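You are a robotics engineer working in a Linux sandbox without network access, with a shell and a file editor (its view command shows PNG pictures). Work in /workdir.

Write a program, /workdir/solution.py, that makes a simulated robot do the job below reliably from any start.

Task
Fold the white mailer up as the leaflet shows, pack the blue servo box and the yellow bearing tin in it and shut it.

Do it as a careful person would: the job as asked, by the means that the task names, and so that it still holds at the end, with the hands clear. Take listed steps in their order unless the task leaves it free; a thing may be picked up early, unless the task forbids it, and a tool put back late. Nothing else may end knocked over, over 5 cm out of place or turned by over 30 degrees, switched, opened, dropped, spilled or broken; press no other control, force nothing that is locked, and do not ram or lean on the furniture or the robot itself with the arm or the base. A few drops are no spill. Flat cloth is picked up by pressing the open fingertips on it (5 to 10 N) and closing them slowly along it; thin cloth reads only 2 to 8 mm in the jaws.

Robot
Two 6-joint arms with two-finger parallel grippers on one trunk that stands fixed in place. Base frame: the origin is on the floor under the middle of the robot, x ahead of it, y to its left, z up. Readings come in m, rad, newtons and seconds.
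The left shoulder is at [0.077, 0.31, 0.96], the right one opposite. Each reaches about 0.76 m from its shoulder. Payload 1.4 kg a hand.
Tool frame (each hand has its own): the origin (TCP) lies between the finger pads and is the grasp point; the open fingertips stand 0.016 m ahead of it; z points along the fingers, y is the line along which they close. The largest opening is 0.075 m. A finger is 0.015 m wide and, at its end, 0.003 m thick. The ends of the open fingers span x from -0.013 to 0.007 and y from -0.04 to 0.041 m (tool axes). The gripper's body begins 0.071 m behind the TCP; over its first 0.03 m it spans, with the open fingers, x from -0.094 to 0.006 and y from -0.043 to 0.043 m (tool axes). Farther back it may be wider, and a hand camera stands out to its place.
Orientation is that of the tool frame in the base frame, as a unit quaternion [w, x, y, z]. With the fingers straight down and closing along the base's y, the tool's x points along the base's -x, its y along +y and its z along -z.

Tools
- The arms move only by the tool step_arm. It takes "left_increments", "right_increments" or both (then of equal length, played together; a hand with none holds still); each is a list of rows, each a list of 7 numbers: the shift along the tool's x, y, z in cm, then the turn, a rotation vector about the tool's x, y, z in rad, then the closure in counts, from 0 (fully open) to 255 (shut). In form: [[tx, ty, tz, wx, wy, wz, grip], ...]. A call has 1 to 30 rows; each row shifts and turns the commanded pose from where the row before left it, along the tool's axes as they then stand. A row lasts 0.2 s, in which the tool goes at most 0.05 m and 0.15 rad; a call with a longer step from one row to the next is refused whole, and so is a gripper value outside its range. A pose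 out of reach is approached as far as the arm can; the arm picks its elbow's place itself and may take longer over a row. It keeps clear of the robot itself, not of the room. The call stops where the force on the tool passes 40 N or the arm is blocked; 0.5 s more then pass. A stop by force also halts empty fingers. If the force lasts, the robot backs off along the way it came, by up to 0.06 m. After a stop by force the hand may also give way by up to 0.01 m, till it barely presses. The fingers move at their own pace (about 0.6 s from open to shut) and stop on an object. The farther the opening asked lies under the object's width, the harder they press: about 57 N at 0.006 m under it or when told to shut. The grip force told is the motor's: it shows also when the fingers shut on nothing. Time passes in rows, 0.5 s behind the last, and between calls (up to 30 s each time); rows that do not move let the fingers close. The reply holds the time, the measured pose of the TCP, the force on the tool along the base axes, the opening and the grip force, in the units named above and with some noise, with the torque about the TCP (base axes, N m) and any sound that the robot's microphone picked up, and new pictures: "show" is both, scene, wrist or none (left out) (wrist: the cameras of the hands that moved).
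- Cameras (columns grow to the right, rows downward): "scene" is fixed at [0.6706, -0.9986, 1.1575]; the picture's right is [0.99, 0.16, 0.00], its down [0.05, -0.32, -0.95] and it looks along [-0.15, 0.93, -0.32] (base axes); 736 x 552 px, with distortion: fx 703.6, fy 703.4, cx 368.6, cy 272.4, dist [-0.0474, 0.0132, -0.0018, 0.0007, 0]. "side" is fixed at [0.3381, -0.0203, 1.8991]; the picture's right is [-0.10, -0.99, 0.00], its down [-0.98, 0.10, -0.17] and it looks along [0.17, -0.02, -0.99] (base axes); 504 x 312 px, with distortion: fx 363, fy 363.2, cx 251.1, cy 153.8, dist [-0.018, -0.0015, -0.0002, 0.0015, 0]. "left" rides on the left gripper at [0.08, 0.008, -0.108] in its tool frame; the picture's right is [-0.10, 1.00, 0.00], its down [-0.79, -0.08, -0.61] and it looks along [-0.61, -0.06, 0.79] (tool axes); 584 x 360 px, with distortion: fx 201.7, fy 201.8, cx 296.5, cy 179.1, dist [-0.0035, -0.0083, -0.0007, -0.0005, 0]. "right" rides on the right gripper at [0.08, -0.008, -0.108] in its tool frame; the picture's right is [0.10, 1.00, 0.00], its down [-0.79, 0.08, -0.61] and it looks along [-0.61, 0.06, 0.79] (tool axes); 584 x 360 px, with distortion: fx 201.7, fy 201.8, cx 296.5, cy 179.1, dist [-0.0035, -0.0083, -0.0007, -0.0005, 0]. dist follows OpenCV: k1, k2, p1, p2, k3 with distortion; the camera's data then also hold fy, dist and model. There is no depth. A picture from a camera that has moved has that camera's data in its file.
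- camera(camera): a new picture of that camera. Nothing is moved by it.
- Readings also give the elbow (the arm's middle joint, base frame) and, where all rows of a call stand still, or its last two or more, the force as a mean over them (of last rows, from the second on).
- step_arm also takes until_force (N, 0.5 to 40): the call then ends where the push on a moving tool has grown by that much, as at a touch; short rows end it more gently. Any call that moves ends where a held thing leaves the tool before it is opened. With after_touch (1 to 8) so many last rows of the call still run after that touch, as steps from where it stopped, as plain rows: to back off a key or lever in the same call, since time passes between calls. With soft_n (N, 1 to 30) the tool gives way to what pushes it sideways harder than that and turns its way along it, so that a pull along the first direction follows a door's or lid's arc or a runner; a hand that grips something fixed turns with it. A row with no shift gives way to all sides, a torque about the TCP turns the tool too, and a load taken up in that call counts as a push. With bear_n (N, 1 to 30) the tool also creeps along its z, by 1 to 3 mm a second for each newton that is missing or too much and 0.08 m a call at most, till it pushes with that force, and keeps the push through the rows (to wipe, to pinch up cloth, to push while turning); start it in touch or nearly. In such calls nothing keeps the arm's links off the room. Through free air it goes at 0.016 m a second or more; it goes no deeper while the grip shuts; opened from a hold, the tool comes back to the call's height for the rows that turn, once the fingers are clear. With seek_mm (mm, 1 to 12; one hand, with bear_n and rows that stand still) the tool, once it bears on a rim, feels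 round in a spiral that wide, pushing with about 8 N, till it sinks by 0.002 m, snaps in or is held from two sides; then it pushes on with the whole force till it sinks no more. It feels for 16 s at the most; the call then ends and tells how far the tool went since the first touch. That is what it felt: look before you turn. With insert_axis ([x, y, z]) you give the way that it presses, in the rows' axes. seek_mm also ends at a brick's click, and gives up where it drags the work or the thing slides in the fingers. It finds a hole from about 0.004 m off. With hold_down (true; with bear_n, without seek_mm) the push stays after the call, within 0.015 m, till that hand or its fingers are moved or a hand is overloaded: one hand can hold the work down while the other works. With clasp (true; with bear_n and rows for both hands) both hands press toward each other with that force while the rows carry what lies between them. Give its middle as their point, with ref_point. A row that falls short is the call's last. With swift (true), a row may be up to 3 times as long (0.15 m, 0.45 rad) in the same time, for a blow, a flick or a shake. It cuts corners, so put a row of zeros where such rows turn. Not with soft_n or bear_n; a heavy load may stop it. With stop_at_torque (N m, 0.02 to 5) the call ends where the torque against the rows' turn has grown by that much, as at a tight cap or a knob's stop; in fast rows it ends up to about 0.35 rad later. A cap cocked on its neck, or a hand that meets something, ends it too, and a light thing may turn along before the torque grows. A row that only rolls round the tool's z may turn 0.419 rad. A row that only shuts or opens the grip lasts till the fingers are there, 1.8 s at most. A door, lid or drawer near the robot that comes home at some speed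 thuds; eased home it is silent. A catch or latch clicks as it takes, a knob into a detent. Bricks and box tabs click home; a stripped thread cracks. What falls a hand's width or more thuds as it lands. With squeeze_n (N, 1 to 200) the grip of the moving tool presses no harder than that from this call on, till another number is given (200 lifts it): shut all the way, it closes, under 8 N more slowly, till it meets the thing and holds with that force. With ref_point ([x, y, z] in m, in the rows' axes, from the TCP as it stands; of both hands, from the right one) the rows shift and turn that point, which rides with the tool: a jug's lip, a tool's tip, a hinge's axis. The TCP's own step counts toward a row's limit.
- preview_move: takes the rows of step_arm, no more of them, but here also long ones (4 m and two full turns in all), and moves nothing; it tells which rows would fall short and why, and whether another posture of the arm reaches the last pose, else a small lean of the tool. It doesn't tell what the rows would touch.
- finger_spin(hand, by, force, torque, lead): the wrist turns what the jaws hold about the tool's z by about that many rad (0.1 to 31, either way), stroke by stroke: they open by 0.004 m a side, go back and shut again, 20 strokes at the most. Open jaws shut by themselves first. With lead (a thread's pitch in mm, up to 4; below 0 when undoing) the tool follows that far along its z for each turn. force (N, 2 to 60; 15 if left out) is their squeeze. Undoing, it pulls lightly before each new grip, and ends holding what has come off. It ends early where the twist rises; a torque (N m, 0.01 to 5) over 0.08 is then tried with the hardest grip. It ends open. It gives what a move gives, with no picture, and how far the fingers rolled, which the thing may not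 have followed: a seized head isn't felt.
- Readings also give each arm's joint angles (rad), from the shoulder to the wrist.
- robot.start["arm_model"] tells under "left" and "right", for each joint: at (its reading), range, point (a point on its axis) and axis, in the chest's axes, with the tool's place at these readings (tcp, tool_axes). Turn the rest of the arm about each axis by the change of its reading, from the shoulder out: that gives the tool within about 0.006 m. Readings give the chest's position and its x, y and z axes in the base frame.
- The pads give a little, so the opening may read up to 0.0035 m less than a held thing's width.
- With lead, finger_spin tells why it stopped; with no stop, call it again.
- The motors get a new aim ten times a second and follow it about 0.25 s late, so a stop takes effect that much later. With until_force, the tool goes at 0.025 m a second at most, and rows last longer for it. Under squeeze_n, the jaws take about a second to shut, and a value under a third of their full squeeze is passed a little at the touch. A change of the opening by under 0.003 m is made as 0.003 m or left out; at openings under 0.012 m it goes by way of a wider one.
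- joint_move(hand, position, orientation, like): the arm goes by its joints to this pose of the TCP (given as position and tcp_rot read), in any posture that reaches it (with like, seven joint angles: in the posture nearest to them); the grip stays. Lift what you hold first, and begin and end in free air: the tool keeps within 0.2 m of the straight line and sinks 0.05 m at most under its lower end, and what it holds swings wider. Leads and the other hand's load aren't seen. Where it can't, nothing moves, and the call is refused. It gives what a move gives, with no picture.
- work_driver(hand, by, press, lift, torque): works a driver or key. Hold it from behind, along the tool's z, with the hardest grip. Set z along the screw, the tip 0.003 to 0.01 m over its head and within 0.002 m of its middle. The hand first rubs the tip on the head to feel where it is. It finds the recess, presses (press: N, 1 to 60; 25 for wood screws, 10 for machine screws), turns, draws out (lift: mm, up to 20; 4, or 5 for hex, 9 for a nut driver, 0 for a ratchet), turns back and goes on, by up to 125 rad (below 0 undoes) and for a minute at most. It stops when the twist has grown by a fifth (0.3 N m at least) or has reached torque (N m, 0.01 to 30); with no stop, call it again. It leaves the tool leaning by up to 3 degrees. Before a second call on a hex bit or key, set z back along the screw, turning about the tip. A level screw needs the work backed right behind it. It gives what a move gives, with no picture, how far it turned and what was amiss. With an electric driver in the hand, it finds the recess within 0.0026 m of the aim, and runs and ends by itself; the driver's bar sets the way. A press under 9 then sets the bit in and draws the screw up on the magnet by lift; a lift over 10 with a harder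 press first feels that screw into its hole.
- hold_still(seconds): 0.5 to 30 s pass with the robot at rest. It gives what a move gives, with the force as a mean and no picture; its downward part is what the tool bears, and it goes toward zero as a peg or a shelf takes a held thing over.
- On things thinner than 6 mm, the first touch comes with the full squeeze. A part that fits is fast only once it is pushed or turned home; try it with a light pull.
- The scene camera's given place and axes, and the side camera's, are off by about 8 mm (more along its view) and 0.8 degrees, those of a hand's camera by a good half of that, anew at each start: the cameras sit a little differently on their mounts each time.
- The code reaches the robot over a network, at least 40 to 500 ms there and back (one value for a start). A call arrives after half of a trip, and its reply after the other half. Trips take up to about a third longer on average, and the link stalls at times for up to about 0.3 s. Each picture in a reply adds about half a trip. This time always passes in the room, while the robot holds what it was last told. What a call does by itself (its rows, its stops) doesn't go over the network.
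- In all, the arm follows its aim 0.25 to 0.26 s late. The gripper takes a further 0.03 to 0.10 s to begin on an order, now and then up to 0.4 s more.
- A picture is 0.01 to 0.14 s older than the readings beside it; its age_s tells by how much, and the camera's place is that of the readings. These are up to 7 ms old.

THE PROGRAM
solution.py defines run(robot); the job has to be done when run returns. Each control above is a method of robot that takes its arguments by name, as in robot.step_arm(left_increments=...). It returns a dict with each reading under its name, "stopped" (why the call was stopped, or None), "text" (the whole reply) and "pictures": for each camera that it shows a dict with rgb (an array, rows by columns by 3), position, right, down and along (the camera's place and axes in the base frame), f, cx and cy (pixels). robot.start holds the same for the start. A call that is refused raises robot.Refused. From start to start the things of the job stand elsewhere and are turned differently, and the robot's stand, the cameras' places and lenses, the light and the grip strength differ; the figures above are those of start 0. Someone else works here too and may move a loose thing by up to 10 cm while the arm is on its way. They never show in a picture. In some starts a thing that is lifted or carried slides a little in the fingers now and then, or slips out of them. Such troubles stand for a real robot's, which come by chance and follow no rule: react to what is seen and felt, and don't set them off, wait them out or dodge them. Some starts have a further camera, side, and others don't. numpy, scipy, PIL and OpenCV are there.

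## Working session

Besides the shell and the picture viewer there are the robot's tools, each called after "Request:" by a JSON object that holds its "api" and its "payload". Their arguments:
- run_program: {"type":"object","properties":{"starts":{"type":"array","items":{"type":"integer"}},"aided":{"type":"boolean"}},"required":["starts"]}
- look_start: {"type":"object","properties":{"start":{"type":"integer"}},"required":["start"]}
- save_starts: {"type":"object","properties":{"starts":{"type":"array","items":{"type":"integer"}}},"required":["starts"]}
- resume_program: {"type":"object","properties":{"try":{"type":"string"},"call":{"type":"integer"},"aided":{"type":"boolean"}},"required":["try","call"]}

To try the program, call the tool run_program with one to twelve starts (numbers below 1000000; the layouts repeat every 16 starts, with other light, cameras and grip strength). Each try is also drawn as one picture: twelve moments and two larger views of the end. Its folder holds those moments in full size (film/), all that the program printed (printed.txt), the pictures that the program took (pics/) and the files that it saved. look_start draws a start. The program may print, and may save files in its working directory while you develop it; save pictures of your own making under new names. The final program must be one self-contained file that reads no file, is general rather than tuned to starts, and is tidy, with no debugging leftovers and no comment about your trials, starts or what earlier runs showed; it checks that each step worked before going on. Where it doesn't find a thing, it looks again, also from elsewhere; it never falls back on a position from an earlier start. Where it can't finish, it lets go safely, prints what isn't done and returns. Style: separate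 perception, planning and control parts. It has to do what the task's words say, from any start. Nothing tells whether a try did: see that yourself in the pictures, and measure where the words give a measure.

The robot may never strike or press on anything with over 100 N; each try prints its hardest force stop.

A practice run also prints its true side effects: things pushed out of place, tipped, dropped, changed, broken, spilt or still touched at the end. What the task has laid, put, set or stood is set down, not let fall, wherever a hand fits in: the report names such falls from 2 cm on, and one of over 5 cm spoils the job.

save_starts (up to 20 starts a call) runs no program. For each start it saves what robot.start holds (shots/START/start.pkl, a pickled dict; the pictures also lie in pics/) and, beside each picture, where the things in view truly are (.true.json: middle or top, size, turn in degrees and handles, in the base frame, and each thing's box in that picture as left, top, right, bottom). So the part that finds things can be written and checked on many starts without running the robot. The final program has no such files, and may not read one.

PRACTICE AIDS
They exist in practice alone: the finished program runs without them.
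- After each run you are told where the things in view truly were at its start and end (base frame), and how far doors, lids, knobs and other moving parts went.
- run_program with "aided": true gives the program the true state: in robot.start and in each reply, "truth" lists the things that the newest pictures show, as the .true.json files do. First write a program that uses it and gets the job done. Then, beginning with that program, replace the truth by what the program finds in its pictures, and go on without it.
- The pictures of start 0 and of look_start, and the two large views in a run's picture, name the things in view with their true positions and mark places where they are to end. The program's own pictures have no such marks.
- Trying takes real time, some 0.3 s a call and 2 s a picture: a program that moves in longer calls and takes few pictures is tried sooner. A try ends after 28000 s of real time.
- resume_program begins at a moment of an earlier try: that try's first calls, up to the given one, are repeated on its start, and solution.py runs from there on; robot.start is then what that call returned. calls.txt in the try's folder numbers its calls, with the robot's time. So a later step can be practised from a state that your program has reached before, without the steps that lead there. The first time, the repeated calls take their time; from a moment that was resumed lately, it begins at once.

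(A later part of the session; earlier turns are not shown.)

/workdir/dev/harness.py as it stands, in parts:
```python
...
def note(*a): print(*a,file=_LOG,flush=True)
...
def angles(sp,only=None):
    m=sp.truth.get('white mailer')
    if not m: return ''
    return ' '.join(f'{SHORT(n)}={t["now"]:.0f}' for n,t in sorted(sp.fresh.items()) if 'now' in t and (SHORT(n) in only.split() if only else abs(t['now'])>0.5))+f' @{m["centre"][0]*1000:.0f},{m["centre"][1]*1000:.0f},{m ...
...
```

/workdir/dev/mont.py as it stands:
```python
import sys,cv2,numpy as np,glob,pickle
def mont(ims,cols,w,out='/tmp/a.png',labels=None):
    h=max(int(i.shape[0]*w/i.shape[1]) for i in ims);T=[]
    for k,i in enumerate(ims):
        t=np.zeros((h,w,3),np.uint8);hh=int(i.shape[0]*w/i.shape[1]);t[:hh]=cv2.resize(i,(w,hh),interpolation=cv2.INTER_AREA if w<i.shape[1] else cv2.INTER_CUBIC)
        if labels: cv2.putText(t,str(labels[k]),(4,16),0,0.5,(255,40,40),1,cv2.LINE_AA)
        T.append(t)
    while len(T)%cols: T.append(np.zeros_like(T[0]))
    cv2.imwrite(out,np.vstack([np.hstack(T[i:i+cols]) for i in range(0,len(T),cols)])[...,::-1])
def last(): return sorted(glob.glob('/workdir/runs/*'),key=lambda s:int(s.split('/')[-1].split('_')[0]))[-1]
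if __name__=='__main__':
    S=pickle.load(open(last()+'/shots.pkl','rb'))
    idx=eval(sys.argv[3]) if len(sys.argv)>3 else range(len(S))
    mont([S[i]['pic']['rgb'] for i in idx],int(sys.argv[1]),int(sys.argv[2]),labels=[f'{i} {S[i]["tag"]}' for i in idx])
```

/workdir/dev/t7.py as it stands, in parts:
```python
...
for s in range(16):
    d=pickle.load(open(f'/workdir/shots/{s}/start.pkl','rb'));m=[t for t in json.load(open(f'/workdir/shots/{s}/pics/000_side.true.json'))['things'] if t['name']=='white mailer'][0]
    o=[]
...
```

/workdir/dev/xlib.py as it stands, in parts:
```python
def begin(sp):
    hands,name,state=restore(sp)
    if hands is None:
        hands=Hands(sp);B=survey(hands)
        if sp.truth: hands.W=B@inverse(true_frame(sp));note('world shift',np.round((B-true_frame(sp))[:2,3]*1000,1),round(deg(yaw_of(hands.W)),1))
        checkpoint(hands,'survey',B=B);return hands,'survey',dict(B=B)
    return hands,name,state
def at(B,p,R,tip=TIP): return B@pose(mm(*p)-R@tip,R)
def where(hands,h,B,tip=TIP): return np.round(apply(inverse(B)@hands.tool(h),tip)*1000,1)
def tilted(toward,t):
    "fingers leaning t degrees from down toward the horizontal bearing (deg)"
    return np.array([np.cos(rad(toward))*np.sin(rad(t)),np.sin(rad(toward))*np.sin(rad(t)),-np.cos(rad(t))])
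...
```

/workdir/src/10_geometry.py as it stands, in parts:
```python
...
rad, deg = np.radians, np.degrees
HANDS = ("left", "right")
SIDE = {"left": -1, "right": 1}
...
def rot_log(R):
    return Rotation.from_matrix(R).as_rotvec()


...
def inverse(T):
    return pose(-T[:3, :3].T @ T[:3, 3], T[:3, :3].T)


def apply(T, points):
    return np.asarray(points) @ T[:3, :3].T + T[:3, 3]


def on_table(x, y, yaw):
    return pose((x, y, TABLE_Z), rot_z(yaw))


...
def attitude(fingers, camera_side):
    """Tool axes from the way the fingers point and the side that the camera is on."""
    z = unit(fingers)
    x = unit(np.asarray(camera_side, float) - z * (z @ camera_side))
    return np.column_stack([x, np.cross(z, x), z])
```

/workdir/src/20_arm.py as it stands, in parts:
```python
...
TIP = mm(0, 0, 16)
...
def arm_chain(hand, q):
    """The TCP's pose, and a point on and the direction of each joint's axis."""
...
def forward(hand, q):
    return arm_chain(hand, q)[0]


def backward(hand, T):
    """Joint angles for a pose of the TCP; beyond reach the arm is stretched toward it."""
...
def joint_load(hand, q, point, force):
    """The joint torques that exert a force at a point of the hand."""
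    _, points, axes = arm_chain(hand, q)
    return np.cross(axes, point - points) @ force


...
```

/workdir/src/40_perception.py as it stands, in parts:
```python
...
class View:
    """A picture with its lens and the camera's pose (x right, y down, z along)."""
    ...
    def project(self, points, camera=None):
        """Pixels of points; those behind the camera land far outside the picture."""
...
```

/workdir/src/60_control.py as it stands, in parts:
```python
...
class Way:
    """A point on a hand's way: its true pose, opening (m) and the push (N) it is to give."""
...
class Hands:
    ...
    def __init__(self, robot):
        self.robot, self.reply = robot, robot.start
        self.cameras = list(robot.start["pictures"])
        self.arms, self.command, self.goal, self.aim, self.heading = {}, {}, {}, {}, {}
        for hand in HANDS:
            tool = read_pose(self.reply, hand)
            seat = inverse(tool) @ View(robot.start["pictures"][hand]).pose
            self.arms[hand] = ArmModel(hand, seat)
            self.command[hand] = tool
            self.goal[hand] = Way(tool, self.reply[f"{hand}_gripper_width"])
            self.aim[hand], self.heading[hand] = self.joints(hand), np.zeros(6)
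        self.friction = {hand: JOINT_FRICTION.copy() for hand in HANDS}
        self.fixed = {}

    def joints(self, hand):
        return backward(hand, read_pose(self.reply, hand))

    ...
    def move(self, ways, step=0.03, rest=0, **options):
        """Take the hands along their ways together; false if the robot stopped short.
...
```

Request:
{"api": "resume_program", "payload": {"try": "015_start2", "call": 79, "aided": true}}

```text
start 2: the program ran to its end; ended at 294 s after 36 calls; force stops 0; side effects: parcel is still touched; picture: runs/016_start2/film.png
truly, at the start (base frame, m): white mailer middle [0.41, 0.05, 0.741], turned -77.0 degrees; blue servo box middle [0.467, 0.336, 0.75], turned -33.0 degrees; white mailer inside top [0.414, 0.051, 0.743], turned -77.0 degrees; yellow bearing tin middle [0.488, -0.346, 0.748], turned 44.0 degrees; white mailer right front ear middle [0.354, -0.086, 0.741], turned to -0.0 degrees (shut 90.0, open 0.0); white mailer right outer wall middle [0.438, -0.075, 0.741], turned to -0.0 degrees (shut 90.0, open 0.0); white mailer right wall top middle [0.445, -0.107, 0.741], turned to 0.0 degrees (shut 90.0, open 0.0); white mailer right inner wall middle [0.453, -0.138, 0.741], turned to 0.0 degrees (shut 90.0, open 0.0); white mailer front wall middle [0.326, 0.031, 0.741], turned to 0.0 degrees (shut 90.0, open 0.0); white mailer right back ear middle [0.519, -0.048, 0.741], turned to 0.0 degrees (shut 90.0, open 0.0); white mailer back wall middle [0.494, 0.069, 0.741], turned to -0.0 degrees (shut 90.0, open 0.0); white mailer left front ear middle [0.301, 0.148, 0.741], turned to -0.0 degrees (shut 90.0, open 0.0); white mailer left outer wall middle [0.381, 0.175, 0.741], turned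 to -0.0 degrees (shut 90.0, open 0.0); white mailer right lid wing middle [0.601, -0.018, 0.741], turned to 0.0 degrees (shut 90.0, open 0.0); white mailer left inner wall middle [0.367, 0.238, 0.741], turned to 0.0 degrees (shut 90.0, open 0.0); white mailer left wall top middle [0.374, 0.207, 0.741], turned to 0.0 degrees (shut 90.0, open 0.0)
truly, at the end (base frame, m): white mailer middle [0.411, 0.051, 0.741], turned -78.0 degrees; blue servo box middle [0.467, 0.336, 0.75], turned -33.0 degrees; white mailer inside top [0.415, 0.052, 0.743], turned -78.0 degrees; yellow bearing tin middle [0.488, -0.346, 0.748], turned 44.0 degrees; white mailer left outer wall middle [0.384, 0.176, 0.742], turned to 0.1 degrees (shut 90.0, open 0.0); white mailer right outer wall middle [0.433, -0.048, 0.771], turned to 83.1 degrees (shut 90.0, open 0.0); white mailer right wall top middle [0.433, -0.051, 0.804], turned to 17.4 degrees (shut 90.0, open 0.0); white mailer left wall top middle [0.377, 0.209, 0.742], turned to -0.0 degrees (shut 90.0, open 0.0); white mailer right inner wall middle [0.432, -0.042, 0.835], turned to 6.4 degrees (shut 90.0, open 0.0); white mailer left front ear middle [0.303, 0.15, 0.742], turned to 0.0 degrees (shut 90.0, open 0.0); white mailer left back ear middle [0.468, 0.187, 0.742], turned to 0.0 degrees (shut 90.0, open 0.0); white mailer right back ear middle [0.519, -0.048, 0.742], turned to 0.0 degrees (shut 90.0, open 0.0); white mailer right front ear middle [0.354, -0.084, 0.742], turned to 0.0 degrees (shut 90.0, open 0.0); white mailer left inner wall middle [0.37, 0.24, 0.742], turned to -0.0 degrees (shut 90.0, open 0.0); white mailer front wall middle [0.327, 0.033, 0.742], turned to 0.0 degrees (shut 90.0, open 0.0); white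 mailer back wall middle [0.495, 0.07, 0.741], turned to 0.0 degrees (shut 90.0, open 0.0)
truly, parts that move: white mailer right front ear turns from 90 (shut) to 0 (open) degrees: -0 at the start, -0 to -0 on the way, 0 at the end; white mailer right outer wall turns from 90 (shut) to 0 (open) degrees: -0 at the start, -0 to 141.1 on the way, 83.1 at the end; white mailer right wall top turns from 90 (shut) to 0 (open) degrees: 0 at the start, 0 to 32.3 on the way, 17.4 at the end; white mailer right inner wall turns from 90 (shut) to 0 (open) degrees: 0 at the start, 0 to 12.7 on the way, 6.4 at the end; white mailer front wall turns from 90 (shut) to 0 (open) degrees: 0 at the start, 0 to 0 on the way, 0 at the end; white mailer right back ear turns from 90 (shut) to 0 (open) degrees: 0 at the start, 0 to 0 on the way, 0 at the end; white mailer back wall turns from 90 (shut) to 0 (open) degrees: -0 at the start, -0 to -0 on the way, 0 at the end; white mailer left front ear turns from 90 (shut) to 0 (open) degrees: -0 at the start, -0 to -0 on the way, 0 at the end
```

```bash
cd /workdir; dev/lg;python3 dev/mont.py 2 700
```

```text
resumed /workdir/runs/015_start2/ck_side2.pkl 0.0004
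waited [151. -1.3 19. ] [-0.2 -1.5 0.3] 52.9 17.5 6.5 @410,52,-77
(103, 40) [107.4 0.2 36.2] [1.3 4.9 -1.9] 76.6 17.5 6.5 @410,52,-77
(82, 38) [87.4 0.4 33.6] [2.5 4.2 -1.7] 108.1 17.5 6.5 @410,52,-77
held 30 [87.4 0.4 33.6] [2.5 4.2 -1.7] 109.6 17.5 6.5 @410,52,-78
(150, 20) [149.5 1.5 19.7] [-1.9 -3.4 1.1] 63.4 17.5 6.5 @410,52,-78
waited [149.5 1.5 19.7] [-1.9 -3.4 1.1] 63.3 17.5 6.5 @411,52,-78
(103, 40) [105.5 0.1 36.9] [1.5 3.6 -2. ] 80.3 17.5 6.5 @411,52,-78
(82, 38) [87.8 0.9 34.9] [2.3 3.3 -1.7] 107.5 17.5 6.5 @411,52,-78
(150, 20) [150. -0.7 16.6] [-1. -4.2 0.2] 63.4 17.5 6.5 @411,52,-78
(103, 40) [105.2 -0.2 36.6] [1.7 5. -2.1] 80.8 17.5 6.5 @411,52,-78
(82, 38) [86.7 0.5 34.4] [1.2 4.2 -1.6] 109.0 17.5 6.5 @411,52,-78
(150, 20) [151. -0.3 18.7] [-1.6 -4.3 0.6] 63.4 17.5 6.5 @411,52,-78
(103, 40) [105.2 0.7 37.1] [1.5 2.6 -3.3] 80.8 17.5 6.5 @411,52,-78
(82, 38) [86.8 2. 36.3] [1.1 3.2 -0.6] 108.0 17.5 6.5 @411,52,-78
(150, 20) [150.8 0.9 19.4] [-1.7 -2.5 1.1] 63.4 17.5 6.5 @411,52,-78
(103, 40) [105.1 0.4 36.7] [1.7 4.1 -1. ] 80.7 17.5 6.5 @411,51,-78
(82, 38) [87.3 1.5 35.6] [1.9 4.2 -1.5] 107.7 17.5 6.5 @411,51,-78
(69, 36) [75.6 2. 35.6] [1.1 -0.8 -0.6] 124.1 17.5 6.5 @411,51,-78
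(61, 27) [67.2 1.2 29. ] [2.5 -3.1 1.8] 138.3 17.5 6.5 @411,51,-78
(55, 17) [66.2 0.9 27.8] [5.6 -5.3 4.8] 139.9 17.5 6.4 @411,51,-78
(53, 9) [65.8 0.6 27.4] [4.5 -3.7 8.1] 140.3 17.5 6.4 @411,52,-78
(53, 1) [65.7 0. 25.7] [5.5 -3.7 11. ] 140.9 17.5 6.4 @411,52,-78
(55, 0) [64.9 -1.1 25.1] [1.6 0.2 13.4] 141.1 17.5 6.4 @411,52,-78
(58, 23) [65.6 -0.6 28.6] [-0.1 4.9 3.5] 139.4 17.5 6.4 @411,52,-78
(74, 40) [76.7 1.6 39. ] [-0.7 3.6 -0.4] 120.6 17.5 6.4 @411,52,-78
(96, 47) [96.7 -2.6 43.8] [0.1 -0.1 1.6] 93.9 17.5 6.4 @411,51,-78
(112, 45) [113.2 -0.5 42.7] [-0.5 -4.2 1.1] 83.1 17.5 6.4 @411,51,-78
(132, 32) [132.7 -0.4 31.2] [-1.1 -3.6 0.8] 83.1 17.5 6.4 @411,51,-78
waited [132.7 -0.4 31.2] [-1.1 -3.6 0.8] 83.1 17.4 6.4 @411,51,-78
CHECKPOINT side3 call 115
calls 115 real 127
```

```bash
cd /workdir; cat > dev/x.py <<'E'
def main(sp):
    hands,name,S=begin(sp);B=S['B']
    def A(): return ' '.join(f"{sp.truth['white mailer right '+n]['now']:.1f}" for n in('outer wall','wall top','inner wall'))
    def st(tag): note(tag,sp.last['time_s'],where(hands,'right',B),np.round(B[:3,:3].T@hands.reply['right_contact_force'],1),A(),angles(sp,'x'))
    def W(x,z,t=50,P=(0,0,0)): return Way(at(B,(x,0,z),attitude(tilted(180,t),[0,-1,0])),push=B[:3,:3]@P)
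    for hold in(1,10,30,90):
        hands.move({'right':[W(103,40),W(82,38),W(69,36,35),W(55,20,20)]},step=0.02);st('in')
        for k in range((hold+29)//30): sp.hold_still(seconds=min(hold,30))
        st('held')
        hands.move({'right':[W(69,36,35),W(82,38),W(103,40),W(130,40)]},step=0.02,rest=2);st('free')
    sp.hold_still(seconds=30);st('waited')
    # push it back open a little, see whether the set is lost
    hands.move({'right':[W(150,60,20),W(150,150,20),W(60,150,20),W(60,105,20),W(110,105,20)]},step=0.02);st('opening')
    hands.move({'right':[W(140,90,20)]},step=0.02);st('opening')
    hands.move({'right':[W(60,105,20)]},step=0.02,rest=2);st('free')
    hands.move({'right':[W(140,90,20),W(170,65,20)]},step=0.02);st('opening')
    hands.move({'right':[W(140,90,20),W(60,105,20)]},step=0.02,rest=2);st('free')
E
dev/mk dev/x.py
```

```text
(no output)
```

Request:
{"api": "resume_program", "payload": {"try": "016_start2", "call": 115, "aided": true}}

```text
start 2: the program ran to its end; ended at 494 s after 20 calls; force stops 0; side effects: parcel is still touched; picture: runs/017_start2/film.png
truly, at the start (base frame, m): white mailer middle [0.41, 0.05, 0.741], turned -77.0 degrees; blue servo box middle [0.467, 0.336, 0.75], turned -33.0 degrees; white mailer inside top [0.414, 0.051, 0.743], turned -77.0 degrees; yellow bearing tin middle [0.488, -0.346, 0.748], turned 44.0 degrees; white mailer right front ear middle [0.354, -0.086, 0.741], turned to -0.0 degrees (shut 90.0, open 0.0); white mailer right outer wall middle [0.438, -0.075, 0.741], turned to -0.0 degrees (shut 90.0, open 0.0); white mailer right wall top middle [0.445, -0.107, 0.741], turned to 0.0 degrees (shut 90.0, open 0.0); white mailer right inner wall middle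 [0.453, -0.138, 0.741], turned to 0.0 degrees (shut 90.0, open 0.0); white mailer front wall middle [0.326, 0.031, 0.741], turned to 0.0 degrees (shut 90.0, open 0.0); white mailer right back ear middle [0.519, -0.048, 0.741], turned to 0.0 degrees (shut 90.0, open 0.0); white mailer back wall middle [0.494, 0.069, 0.741], turned to -0.0 degrees (shut 90.0, open 0.0); white mailer left front ear middle [0.301, 0.148, 0.741], turned to -0.0 degrees (shut 90.0, open 0.0); white mailer left outer wall middle [0.381, 0.175, 0.741], turned to -0.0 degrees (shut 90.0, open 0.0); white mailer right lid wing middle [0.601, -0.018, 0.741], turned to 0.0 degrees (shut 90.0, open 0.0); white mailer left inner wall middle [0.367, 0.238, 0.741], turned to 0.0 degrees (shut 90.0, open 0.0); white mailer left wall top middle [0.374, 0.207, 0.741], turned to 0.0 degrees (shut 90.0, open 0.0)
truly, at the end (base frame, m): white mailer middle [0.412, 0.052, 0.741], turned -78.0 degrees; blue servo box middle [0.467, 0.336, 0.75], turned -33.0 degrees; white mailer inside top [0.416, 0.053, 0.743], turned -78.0 degrees; yellow bearing tin middle [0.488, -0.346, 0.748], turned 44.0 degrees; white mailer left outer wall middle [0.385, 0.177, 0.742], turned to 0.0 degrees (shut 90.0, open 0.0); white mailer left wall top middle [0.378, 0.209, 0.742], turned to -0.0 degrees (shut 90.0, open 0.0); white mailer right inner wall middle [0.441, -0.083, 0.827], turned to 4.0 degrees (shut 90.0, open 0.0); white mailer left front ear middle [0.304, 0.151, 0.742], turned to 0.0 degrees (shut 90.0, open 0.0); white mailer right wall top middle [0.44, -0.075, 0.795], turned to 12.7 degrees (shut 90.0, open 0.0); white mailer left back ear middle [0.469, 0.187, 0.742], turned to 0.1 degrees (shut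 90.0, open 0.0); white mailer left inner wall middle [0.371, 0.24, 0.742], turned to -0.0 degrees (shut 90.0, open 0.0); white mailer right outer wall middle [0.436, -0.059, 0.767], turned to 59.0 degrees (shut 90.0, open 0.0); white mailer front wall middle [0.328, 0.033, 0.742], turned to 0.0 degrees (shut 90.0, open 0.0); white mailer back wall middle [0.496, 0.07, 0.741], turned to 0.0 degrees (shut 90.0, open 0.0); white mailer right front ear middle [0.355, -0.083, 0.742], turned to -0.0 degrees (shut 90.0, open 0.0); white mailer right back ear middle [0.52, -0.047, 0.742], turned to 0.0 degrees (shut 90.0, open 0.0)
truly, parts that move: white mailer right front ear turns from 90 (shut) to 0 (open) degrees: -0 at the start, -0 to -0 on the way, -0 at the end; white mailer right outer wall turns from 90 (shut) to 0 (open) degrees: -0 at the start, -0 to 141.1 on the way, 59 at the end; white mailer right wall top turns from 90 (shut) to 0 (open) degrees: 0 at the start, 0 to 17.6 on the way, 12.7 at the end; white mailer right inner wall turns from 90 (shut) to 0 (open) degrees: 0 at the start, 0 to 6.5 on the way, 4 at the end; white mailer front wall turns from 90 (shut) to 0 (open) degrees: 0 at the start, 0 to 0 on the way, 0 at the end; white mailer right back ear turns from 90 (shut) to 0 (open) degrees: 0 at the start, 0 to 0 on the way, 0 at the end; white mailer back wall turns from 90 (shut) to 0 (open) degrees: -0 at the start, -0 to -0 on the way, 0 at the end; white mailer left front ear turns from 90 (shut) to 0 (open) degrees: -0 at the start, -0 to -0 on the way, 0 at the end
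```

```bash
cd /workdir; dev/lg
```

```text
resumed /workdir/runs/016_start2/ck_side3.pkl 0.0005
in 296.9 [66.8 1.6 26.7] [5. -5.2 3.9] 139.7 17.4 6.4 @411,51,-78
held 298.4 [66.8 1.6 26.7] [5. -5.2 3.9] 139.9 17.4 6.4 @411,51,-78
free 301.4 [131. 0.4 37.7] [-0.8 -4.6 1.1] 83.1 17.4 6.4 @411,51,-78
in 304.0 [65.9 1.7 27.8] [3.3 1.2 4.2] 140.0 17.4 6.4 @411,51,-78
held 314.6 [65.9 1.7 27.8] [3.3 1.2 4.2] 140.2 17.4 6.4 @411,51,-78
free 317.5 [131.3 0. 38.2] [-0.8 -3.6 1.1] 83.2 17.4 6.4 @411,51,-78
in 320.1 [66.4 0.1 27.4] [5.4 -5.9 5.1] 139.9 17.4 6.4 @411,51,-78
held 350.7 [66.4 0.1 27.4] [5.4 -5.9 5.1] 140.2 17.4 6.4 @411,52,-78
free 353.7 [131.5 -1.6 38.9] [-0.8 -3.7 0.8] 83.2 17.4 6.4 @411,52,-78
in 356.2 [67.5 0.8 26.2] [5. -5.2 5.4] 140.0 17.4 6.4 @411,52,-78
held 447.9 [67.5 0.8 26.2] [5. -5.2 5.4] 140.2 17.3 6.3 @412,52,-78
free 450.9 [131.2 -2.7 40.1] [-1.8 -3.2 1.3] 83.2 17.3 6.3 @412,52,-78
waited 481.4 [131.2 -2.7 40.1] [-1.8 -3.2 1.3] 83.2 17.3 6.3 @412,52,-78
opening 486.3 [111.4 -2.3 103.2] [-0.1 -0.6 0. ] 65.4 15.7 5.6 @412,52,-78
opening 487.3 [141.3 -1. 88.6] [0.2 -1.9 0.4] 51.1 14.1 5.0 @412,52,-78
free 489.2 [59.8 -2.1 103.3] [1.6 -4.1 0.2] 65.4 14.1 5.0 @412,52,-78
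opening 491.2 [169.1 -0.7 65.9] [-0.6 1.8 1.5] 34.0 12.0 4.0 @412,52,-78
free 493.6 [59.3 0.1 103.6] [1.4 -5.2 -1.1] 59.0 12.7 4.0 @412,52,-78
calls 135 real 236
```

```bash
cd /workdir; cat dev/core.py dev/mont.py; cat > /tmp/td.py <<'E'
import sys;sys.path.insert(0,'/workdir/dev')
from core import *
import pickle
ims=[]
for s in range(16):
    st=pickle.load(open(f'/workdir/shots/{s}/start.pkl','rb'))
    v=View(st['pictures']['side'])
    xs=np.arange(0.95,0.05,-0.003);ys=np.arange(0.69,-0.69,-0.003)
    P=np.stack([*np.meshgrid(xs,ys,indexing='ij'),np.full((len(xs),len(ys)),0.74)],-1)
    px=v.project(P).astype(np.float32)
    im=cv2.remap(v.rgb[...,::-1],px[...,0],px[...,1],cv2.INTER_LINEAR)
    for x in np.arange(0.1,0.95,0.1): cv2.line(im,(225,int((0.95-x)/0.003)),(235,int((0.95-x)/0.003)),(0,0,255),1)
    cv2.line(im,(0,int((0.95-0.3)/0.003)),(460,int((0.95-0.3)/0.003)),(0,255,0),1)
    cv2.putText(im,str(s),(5,20),0,0.7,(0,255,255),2);ims.append(im[:300,:460])
cv2.imwrite('/tmp/a.png',np.vstack([np.hstack(ims[i*4:i*4+4]) for i in range(4)]))
E
python3 /tmp/td.py
```

```text
import glob
for _f in sorted(glob.glob('/workdir/src/[0-9]*.py')): exec(compile(open(_f).read(),_f,'exec'))
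np.set_printoptions(precision=4,suppress=True,linewidth=170)
import sys,cv2,numpy as np,glob,pickle
def mont(ims,cols,w,out='/tmp/a.png',labels=None):
    h=max(int(i.shape[0]*w/i.shape[1]) for i in ims);T=[]
    for k,i in enumerate(ims):
        t=np.zeros((h,w,3),np.uint8);hh=int(i.shape[0]*w/i.shape[1]);t[:hh]=cv2.resize(i,(w,hh),interpolation=cv2.INTER_AREA if w<i.shape[1] else cv2.INTER_CUBIC)
        if labels: cv2.putText(t,str(labels[k]),(4,16),0,0.5,(255,40,40),1,cv2.LINE_AA)
        T.append(t)
    while len(T)%cols: T.append(np.zeros_like(T[0]))
    cv2.imwrite(out,np.vstack([np.hstack(T[i:i+cols]) for i in range(0,len(T),cols)])[...,::-1])
def last(): return sorted(glob.glob('/workdir/runs/*'),key=lambda s:int(s.split('/')[-1].split('_')[0]))[-1]
if __name__=='__main__':
    S=pickle.load(open(last()+'/shots.pkl','rb'))
    idx=eval(sys.argv[3]) if len(sys.argv)>3 else range(len(S))
    mont([S[i]['pic']['rgb'] for i in idx],int(sys.argv[1]),int(sys.argv[2]),labels=[f'{i} {S[i]["tag"]}' for i in idx])
```

View /tmp/a.png

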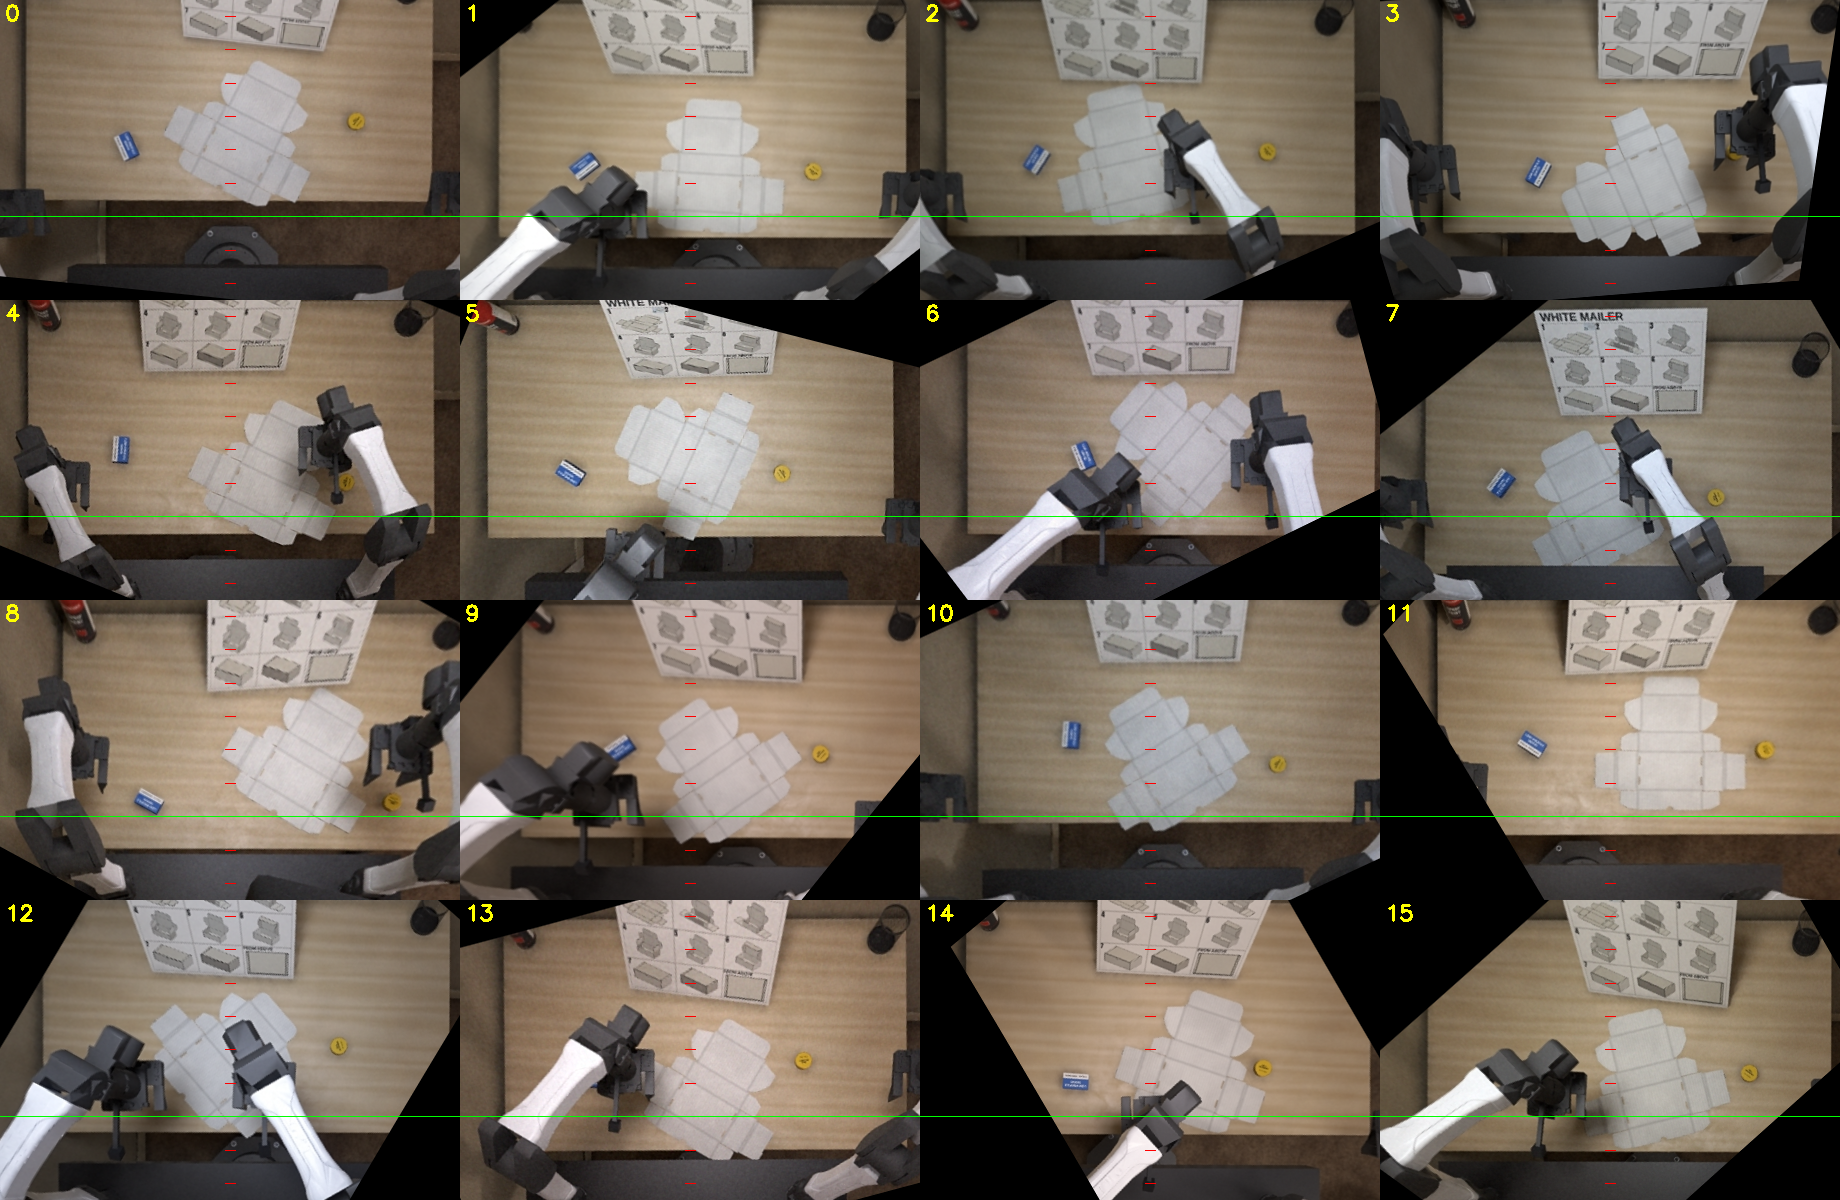

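```bash
cd /workdir; cat > dev/x.py <<'E'
def main(sp):
    hands,name,S=begin(sp);B=S['B']
    D=[]
    P={'right':on_table(0.33,-0.23,rad(-90)),'left':on_table(0.30,0.33,rad(-90))}
    def prev(h,poses):
        rows=[];c=hands.command[h]
        for T in poses:
            s=inverse(c)@T;rows.append([*map(float,100*s[:3,3]),*map(float,rot_log(s[:3,:3])),255]);c=T
        return sp.r.preview_move(**{f'{h}_increments':rows})['text'][:230]
    W0=on_table(0,0,rad(-90))
    for nm,R,z in(('cam right',attitude([0,0,-1],[1,0,0]),5),('cam right lean20',attitude(tilted(180,20),[1,0,0]),5),('cam robot',attitude([0,0,-1],[0,-1,0]),5),('fwd45',attitude(tilted(90,45),[1,0,0]),5),('fwd80',attitude(tilted(90,80),[1,0,0]),170)):
        note(nm,prev('right',[at(W0,(30,y,z),R) for y in range(400,110,-10)]))
    for k,(f,c) in enumerate(((([0,0,-1]),[0,-1,0]),(tilted(180,35),[1,0,0]),(tilted(90,35),[0,-1,0]))):
        R={h:attitude(np.array(f)*[SIDE[h],1,1],np.array(c)*[SIDE[h],1,1]) for h in HANDS}
        hands.move({h:Way(at(P[h],(0,0,60),R[h]),0) for h in HANDS})
        hands.move({h:at(P[h],(0,0,14),R[h]) for h in HANDS},rest=1)
        for F in((0,0,-3),(0,0,-10),(0,0,-20),(5,0,-20),(-5,0,-20),(0,5,-20),(0,-5,-20),(0,0,-20),(0,0,-10),(0,0,-3)):
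            hands.move({h:Way(at(P[h],(0,0,3*(k>0)),R[h]),push=F) for h in HANDS},step=0.004,rest=3)
            for h in HANDS: D.append(dict(h=h,k=k,F=F,q=hands.joints(h),cmd=backward(h,hands.command[h]),heading=hands.heading[h].copy(),f=hands.reply[h+'_contact_force'],tq=hands.reply[h+'_torque'],err=hands.arms[h].errors,aim=hands.aim[h]))
        hands.move({h:at(P[h],(0,0,60),R[h]) for h in HANDS})
    pickle.dump(D,open('press.pkl','wb'))
E
dev/mk dev/x.py
```

```text
(no output)
```

Request:
{"api": "resume_program", "payload": {"try": "008_start2", "call": 40, "aided": false}}

```text
start 2: the program ran to its end; ended at 149 s after 44 calls; force stops 0; side effects: none; picture: runs/018_start2/film.png
truly, at the start (base frame, m): white mailer middle [0.41, 0.05, 0.741], turned -77.0 degrees; blue servo box middle [0.467, 0.336, 0.75], turned -33.0 degrees; white mailer inside top [0.414, 0.051, 0.743], turned -77.0 degrees; yellow bearing tin middle [0.488, -0.346, 0.748], turned 44.0 degrees; white mailer right front ear middle [0.354, -0.086, 0.741], turned to -0.0 degrees (shut 90.0, open 0.0); white mailer right outer wall middle [0.438, -0.075, 0.741], turned to -0.0 degrees (shut 90.0, open 0.0); white mailer right wall top middle [0.445, -0.107, 0.741], turned to 0.0 degrees (shut 90.0, open 0.0); white mailer right inner wall middle [0.453, -0.138, 0.741], turned to 0.0 degrees (shut 90.0, open 0.0); white mailer front wall middle [0.326, 0.031, 0.741], turned to 0.0 degrees (shut 90.0, open 0.0); white mailer right back ear middle [0.519, -0.048, 0.741], turned to 0.0 degrees (shut 90.0, open 0.0); white mailer back wall middle [0.494, 0.069, 0.741], turned to -0.0 degrees (shut 90.0, open 0.0); white mailer left front ear middle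 [0.301, 0.148, 0.741], turned to -0.0 degrees (shut 90.0, open 0.0); white mailer left outer wall middle [0.381, 0.175, 0.741], turned to -0.0 degrees (shut 90.0, open 0.0); white mailer right lid wing middle [0.601, -0.018, 0.741], turned to 0.0 degrees (shut 90.0, open 0.0); white mailer left inner wall middle [0.367, 0.238, 0.741], turned to 0.0 degrees (shut 90.0, open 0.0); white mailer left wall top middle [0.374, 0.207, 0.741], turned to 0.0 degrees (shut 90.0, open 0.0)
truly, at the end (base frame, m): white mailer middle [0.41, 0.05, 0.741], turned -77.0 degrees; blue servo box middle [0.467, 0.336, 0.75], turned -33.0 degrees; white mailer inside top [0.414, 0.051, 0.743], turned -77.0 degrees; yellow bearing tin middle [0.488, -0.346, 0.748], turned 44.0 degrees; white mailer left inner wall middle [0.367, 0.238, 0.741], turned to 0.0 degrees (shut 90.0, open 0.0); white mailer right front ear middle [0.354, -0.086, 0.741], turned to -0.0 degrees (shut 90.0, open 0.0); white mailer left wall top middle [0.374, 0.207, 0.741], turned to 0.0 degrees (shut 90.0, open 0.0); white mailer right inner wall middle [0.453, -0.138, 0.741], turned to 0.0 degrees (shut 90.0, open 0.0); white mailer right wall top middle [0.445, -0.107, 0.741], turned to 0.0 degrees (shut 90.0, open 0.0); white mailer left outer wall middle [0.381, 0.175, 0.741], turned to -0.0 degrees (shut 90.0, open 0.0); white mailer left front ear middle [0.301, 0.148, 0.741], turned to -0.0 degrees (shut 90.0, open 0.0); white mailer right outer wall middle [0.438, -0.075, 0.741], turned to -0.0 degrees (shut 90.0, open 0.0); white mailer left back ear middle [0.466, 0.186, 0.741], turned to 0.0 degrees (shut 90.0, open 0.0); white mailer front wall middle [0.326, 0.031, 0.741], turned to 0.0 degrees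 (shut 90.0, open 0.0); white mailer right back ear middle [0.519, -0.048, 0.741], turned to 0.0 degrees (shut 90.0, open 0.0); white mailer left lid wing middle [0.553, 0.194, 0.741], turned to 0.0 degrees (shut 90.0, open 0.0)
truly, parts that move: white mailer right front ear turns from 90 (shut) to 0 (open) degrees: -0 at the start, -0 to -0 on the way, -0 at the end; white mailer right outer wall turns from 90 (shut) to 0 (open) degrees: -0 at the start, -0 to -0 on the way, -0 at the end; white mailer right wall top turns from 90 (shut) to 0 (open) degrees: 0 at the start, 0 to 0 on the way, 0 at the end; white mailer right inner wall turns from 90 (shut) to 0 (open) degrees: 0 at the start, 0 to 0 on the way, 0 at the end; white mailer front wall turns from 90 (shut) to 0 (open) degrees: 0 at the start, 0 to 0 on the way, 0 at the end; white mailer right back ear turns from 90 (shut) to 0 (open) degrees: 0 at the start, 0 to 0 on the way, 0 at the end; white mailer back wall turns from 90 (shut) to 0 (open) degrees: -0 at the start, -0 to -0 on the way, -0 at the end; white mailer left front ear turns from 90 (shut) to 0 (open) degrees: -0 at the start, -0 to -0 on the way, -0 at the end
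```

```bash
cd /workdir; dev/lg 300; cat > /tmp/p.py <<'E'
import sys;sys.path.insert(0,'/workdir/dev')
from core import *
from mont import last
import pickle
D=pickle.load(open(last()+'/press.pkl','rb'))
np.set_printoptions(precision=3)
for h in HANDS:
    d=[x for x in D if x['h']==h];print(h,'sag',d[0]['err'][1])
    lag=np.array([x['cmd']-x['q'] for x in d])
    tau=[]
    for x in d:
        T,pts,ax=arm_chain(h,x['q']);tau.append(-(joint_load(h,x['q'],T[:3,3],np.array(x['f']))+ax@np.array(x['tq'])))
    tau=np.array(tau)
    print('Kp',[(round(np.polyfit(lag[:,j],tau[:,j],1)[0],1),round(np.std(tau[:,j]-np.polyval(np.polyfit(lag[:,j],tau[:,j],1),lag[:,j])),2)) for j in range(6)])
    def res(c,show=False):
        out=[]
        for k in range(3):
            p=np.array([apply(forward(h,x['q']-c*t),TIP) for x,t in zip(d,tau) if x['k']==k]);out.append((p-p.mean(0))*1000)
        if show: print(np.array(out).std(1))
        return np.r_[np.ravel(out),c/np.array([.003,.003,.003,.03,.03,.03])]
    res(np.zeros(6),1);c=least_squares(res,np.zeros(6),x_scale=1e-3).x;print('c',np.round(c,4));res(c,1)
    for x in d[10:20]: print(x['F'],x['f'])
E
python3 /tmp/p.py
```

```text
resumed /workdir/runs/008_start2/ck_survey.pkl 0.0004
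cam right right hand would fall short: row 19, 20, 21, 22, 23, 24, 25, 26, 27, 28, 29 (row 19: the arm would meet the robot's body; short by 0.009 m and 0.0 rad; no clear posture reaches the last pose from here)
cam right lean20 right hand would fall short: row 19, 20, 21, 22, 23, 24, 25, 26, 27, 28, 29 (row 19: the arm would meet the robot's body; short by 0.009 m and 0.0 rad; no clear posture reaches the last pose from here)
cam robot right hand would fall short: row 25, 26, 27, 28, 29 (row 25: the arm would meet the robot's body; short by 0.012 m and 0.0 rad; no clear posture reaches the last pose from here)
fwd45 right hand would fall short: row 10, 11, 12, 13, 14, 15, 16, 17, 18, 19, 20, 21, 22, 23, 24, 25, 26, 27, 28, 29 (row 10: the arm would meet the robot's body; short by 0.006 m and 0.0 rad; no clear posture reaches the last pose fro
fwd80 right hand would fall short: row 22, 23, 24, 25, 26, 27, 28, 29 (row 22: the arm would meet the robot's body; short by 0.009 m and 0.0 rad; no clear posture reaches the last pose from here)
 #67 left hand out of reach, approached as far as the arm can: row 11 (row 11: the arm would meet the robot's body; short by 0.001 m and 0.07 rad)
 #68 left hand out of reach, approached as far as the arm can: row 1 (row 1: the arm would meet the robot's body; short by 0.014 m and 0.105 rad)
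 #69 left hand out of reach, approached as far as the arm can: row 1 (row 1: the arm would meet the robot's body; short by 0.009 m and 0.035 rad)
 #70 left hand out of reach, approached as far as the arm can: row 1 (row 1: the arm would meet the robot's body; short by 0.009 m and 0.035 rad)
 #71 left hand out of reach, approached as far as the arm can: row 1 (row 1: the arm would meet the robot's body; short by 0.011 m and 0.035 rad)
 #72 left hand out of reach, approached as far as the arm can: row 1 (row 1: the arm would meet the robot's body; short by 0.009 m and 0.035 rad) right hand out of reach, approached as far as the arm can: row 1 (row 1: the arm would meet the robot's body; short by 0.004 m and 0.017 rad)
 #73 left hand out of reach, approached as far as the arm can: row 1 (row 1: the arm would meet the robot's body; short by 0.014 m and 0.052 rad) right hand out of reach, approached as far as the arm can: row 1 (row 1: the arm would meet the robot's body; short by 0.01 m and 0.035 rad)
 #74 left hand out of reach, approached as far as the arm can: row 1 (row 1: the arm would meet the robot's body; short by 0.01 m and 0.035 rad) right hand out of reach, approached as far as the arm can: row 1 (row 1: the arm would meet the robot's body; short by 0.009 m and 0.017 rad)
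 #75 left hand out of reach, approached as far as the arm can: row 1 (row 1: the arm would meet the robot's body; short by 0.012 m and 0.035 rad) right hand out of reach, approached as far as the arm can: row 1 (row 1: the arm would meet the robot's body; short by 0.01 m and 0.035 rad)
 #76 left hand out of reach, approached as far as the arm can: row 1 (row 1: the arm would meet the robot's body; short by 0.012 m and 0.035 rad) right hand out of reach, approached as far as the arm can: row 1 (row 1: the arm would meet the robot's body; short by 0.009 m and 0.035 rad)
 #77 left hand out of reach, approached as far as the arm can: row 1 (row 1: the arm would meet the robot's body; short by 0.009 m and 0.035 rad) right hand out of reach, approached as far as the arm can: row 1 (row 1: the arm would meet the robot's body; short by 0.007 m and 0.017 rad)
 #78 left hand out of reach, approached as far as the arm can: row 1 (row 1: the arm would meet the robot's body; short by 0.007 m and 0.035 rad) right hand out of reach, approached as far as the arm can: row 1 (row 1: the arm would meet the robot's body; short by 0.005 m and 0.017 rad)
 #79 left hand out of reach, approached as far as the arm can: row 1 (row 1: the arm would meet the robot's body; short by 0.001 m and 0.105 rad)
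calls 79 real 86
left sag [-0.     0.001  0.001  0.001  0.011  0.   ]
Kp [(np.float64(73.3), np.float64(0.27)), (np.float64(72.1), np.float64(0.47)), (np.float64(72.7), np.float64(0.4)), (np.float64(11.8), np.float64(0.26)), (np.float64(10.4), np.float64(0.13)), (np.float64(8.2), np.float64(0.06))]
[[1.957 1.118 0.505]
 [1.863 1.322 0.859]
 [0.085 0.067 0.055]]
c [0.003 0.001 0.001 0.006 0.008 0.012]
[[1.34  0.47  0.155]
 [0.967 0.574 0.198]
 [0.204 0.269 0.123]]
(0, 0, -3) [-0.7, -0.3, 6.5]
(0, 0, -10) [0.3, -0.4, 13.6]
(0, 0, -20) [-0.9, -1.4, 21.6]
(5, 0, -20) [-5.3, 0.2, 21.8]
(-5, 0, -20) [3.9, 1.8, 24.0]
(0, 5, -20) [0.1, -2.9, 24.6]
(0, -5, -20) [0.7, 3.6, 21.5]
(0, 0, -20) [0.5, 0.5, 22.5]
(0, 0, -10) [-0.4, 1.0, 12.1]
(0, 0, -3) [0.0, 2.1, 6.4]
right sag [-0.     0.001 -0.     0.005  0.005  0.   ]
Kp [(np.float64(63.4), np.float64(0.33)), (np.float64(75.0), np.float64(0.45)), (np.float64(69.4), np.float64(0.39)), (np.float64(10.7), np.float64(0.22)), (np.float64(9.8), np.float64(0.16)), (np.float64(6.9), np.float64(0.08))]
[[2.    1.358 1.215]
 [2.325 1.447 1.636]
 [6.596 1.501 6.808]]
c [ 0.002  0.003  0.     0.009  0.011 -0.003]
[[1.344 0.943 0.597]
 [0.718 0.631 0.351]
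 [6.462 1.499 6.643]]
(0, 0, -3) [-1.3, -1.1, 9.3]
(0, 0, -10) [0.7, -1.1, 15.1]
(0, 0, -20) [-0.2, 0.7, 22.2]
(5, 0, -20) [-3.7, -1.0, 22.3]
(-5, 0, -20) [6.9, -1.6, 20.5]
(0, 5, -20) [0.1, -4.8, 22.0]
(0, -5, -20) [-0.1, 1.2, 22.6]
(0, 0, -20) [1.1, -2.6, 22.4]
(0, 0, -10) [0.0, -2.9, 15.4]
(0, 0, -3) [-0.7, -3.8, 9.9]
```

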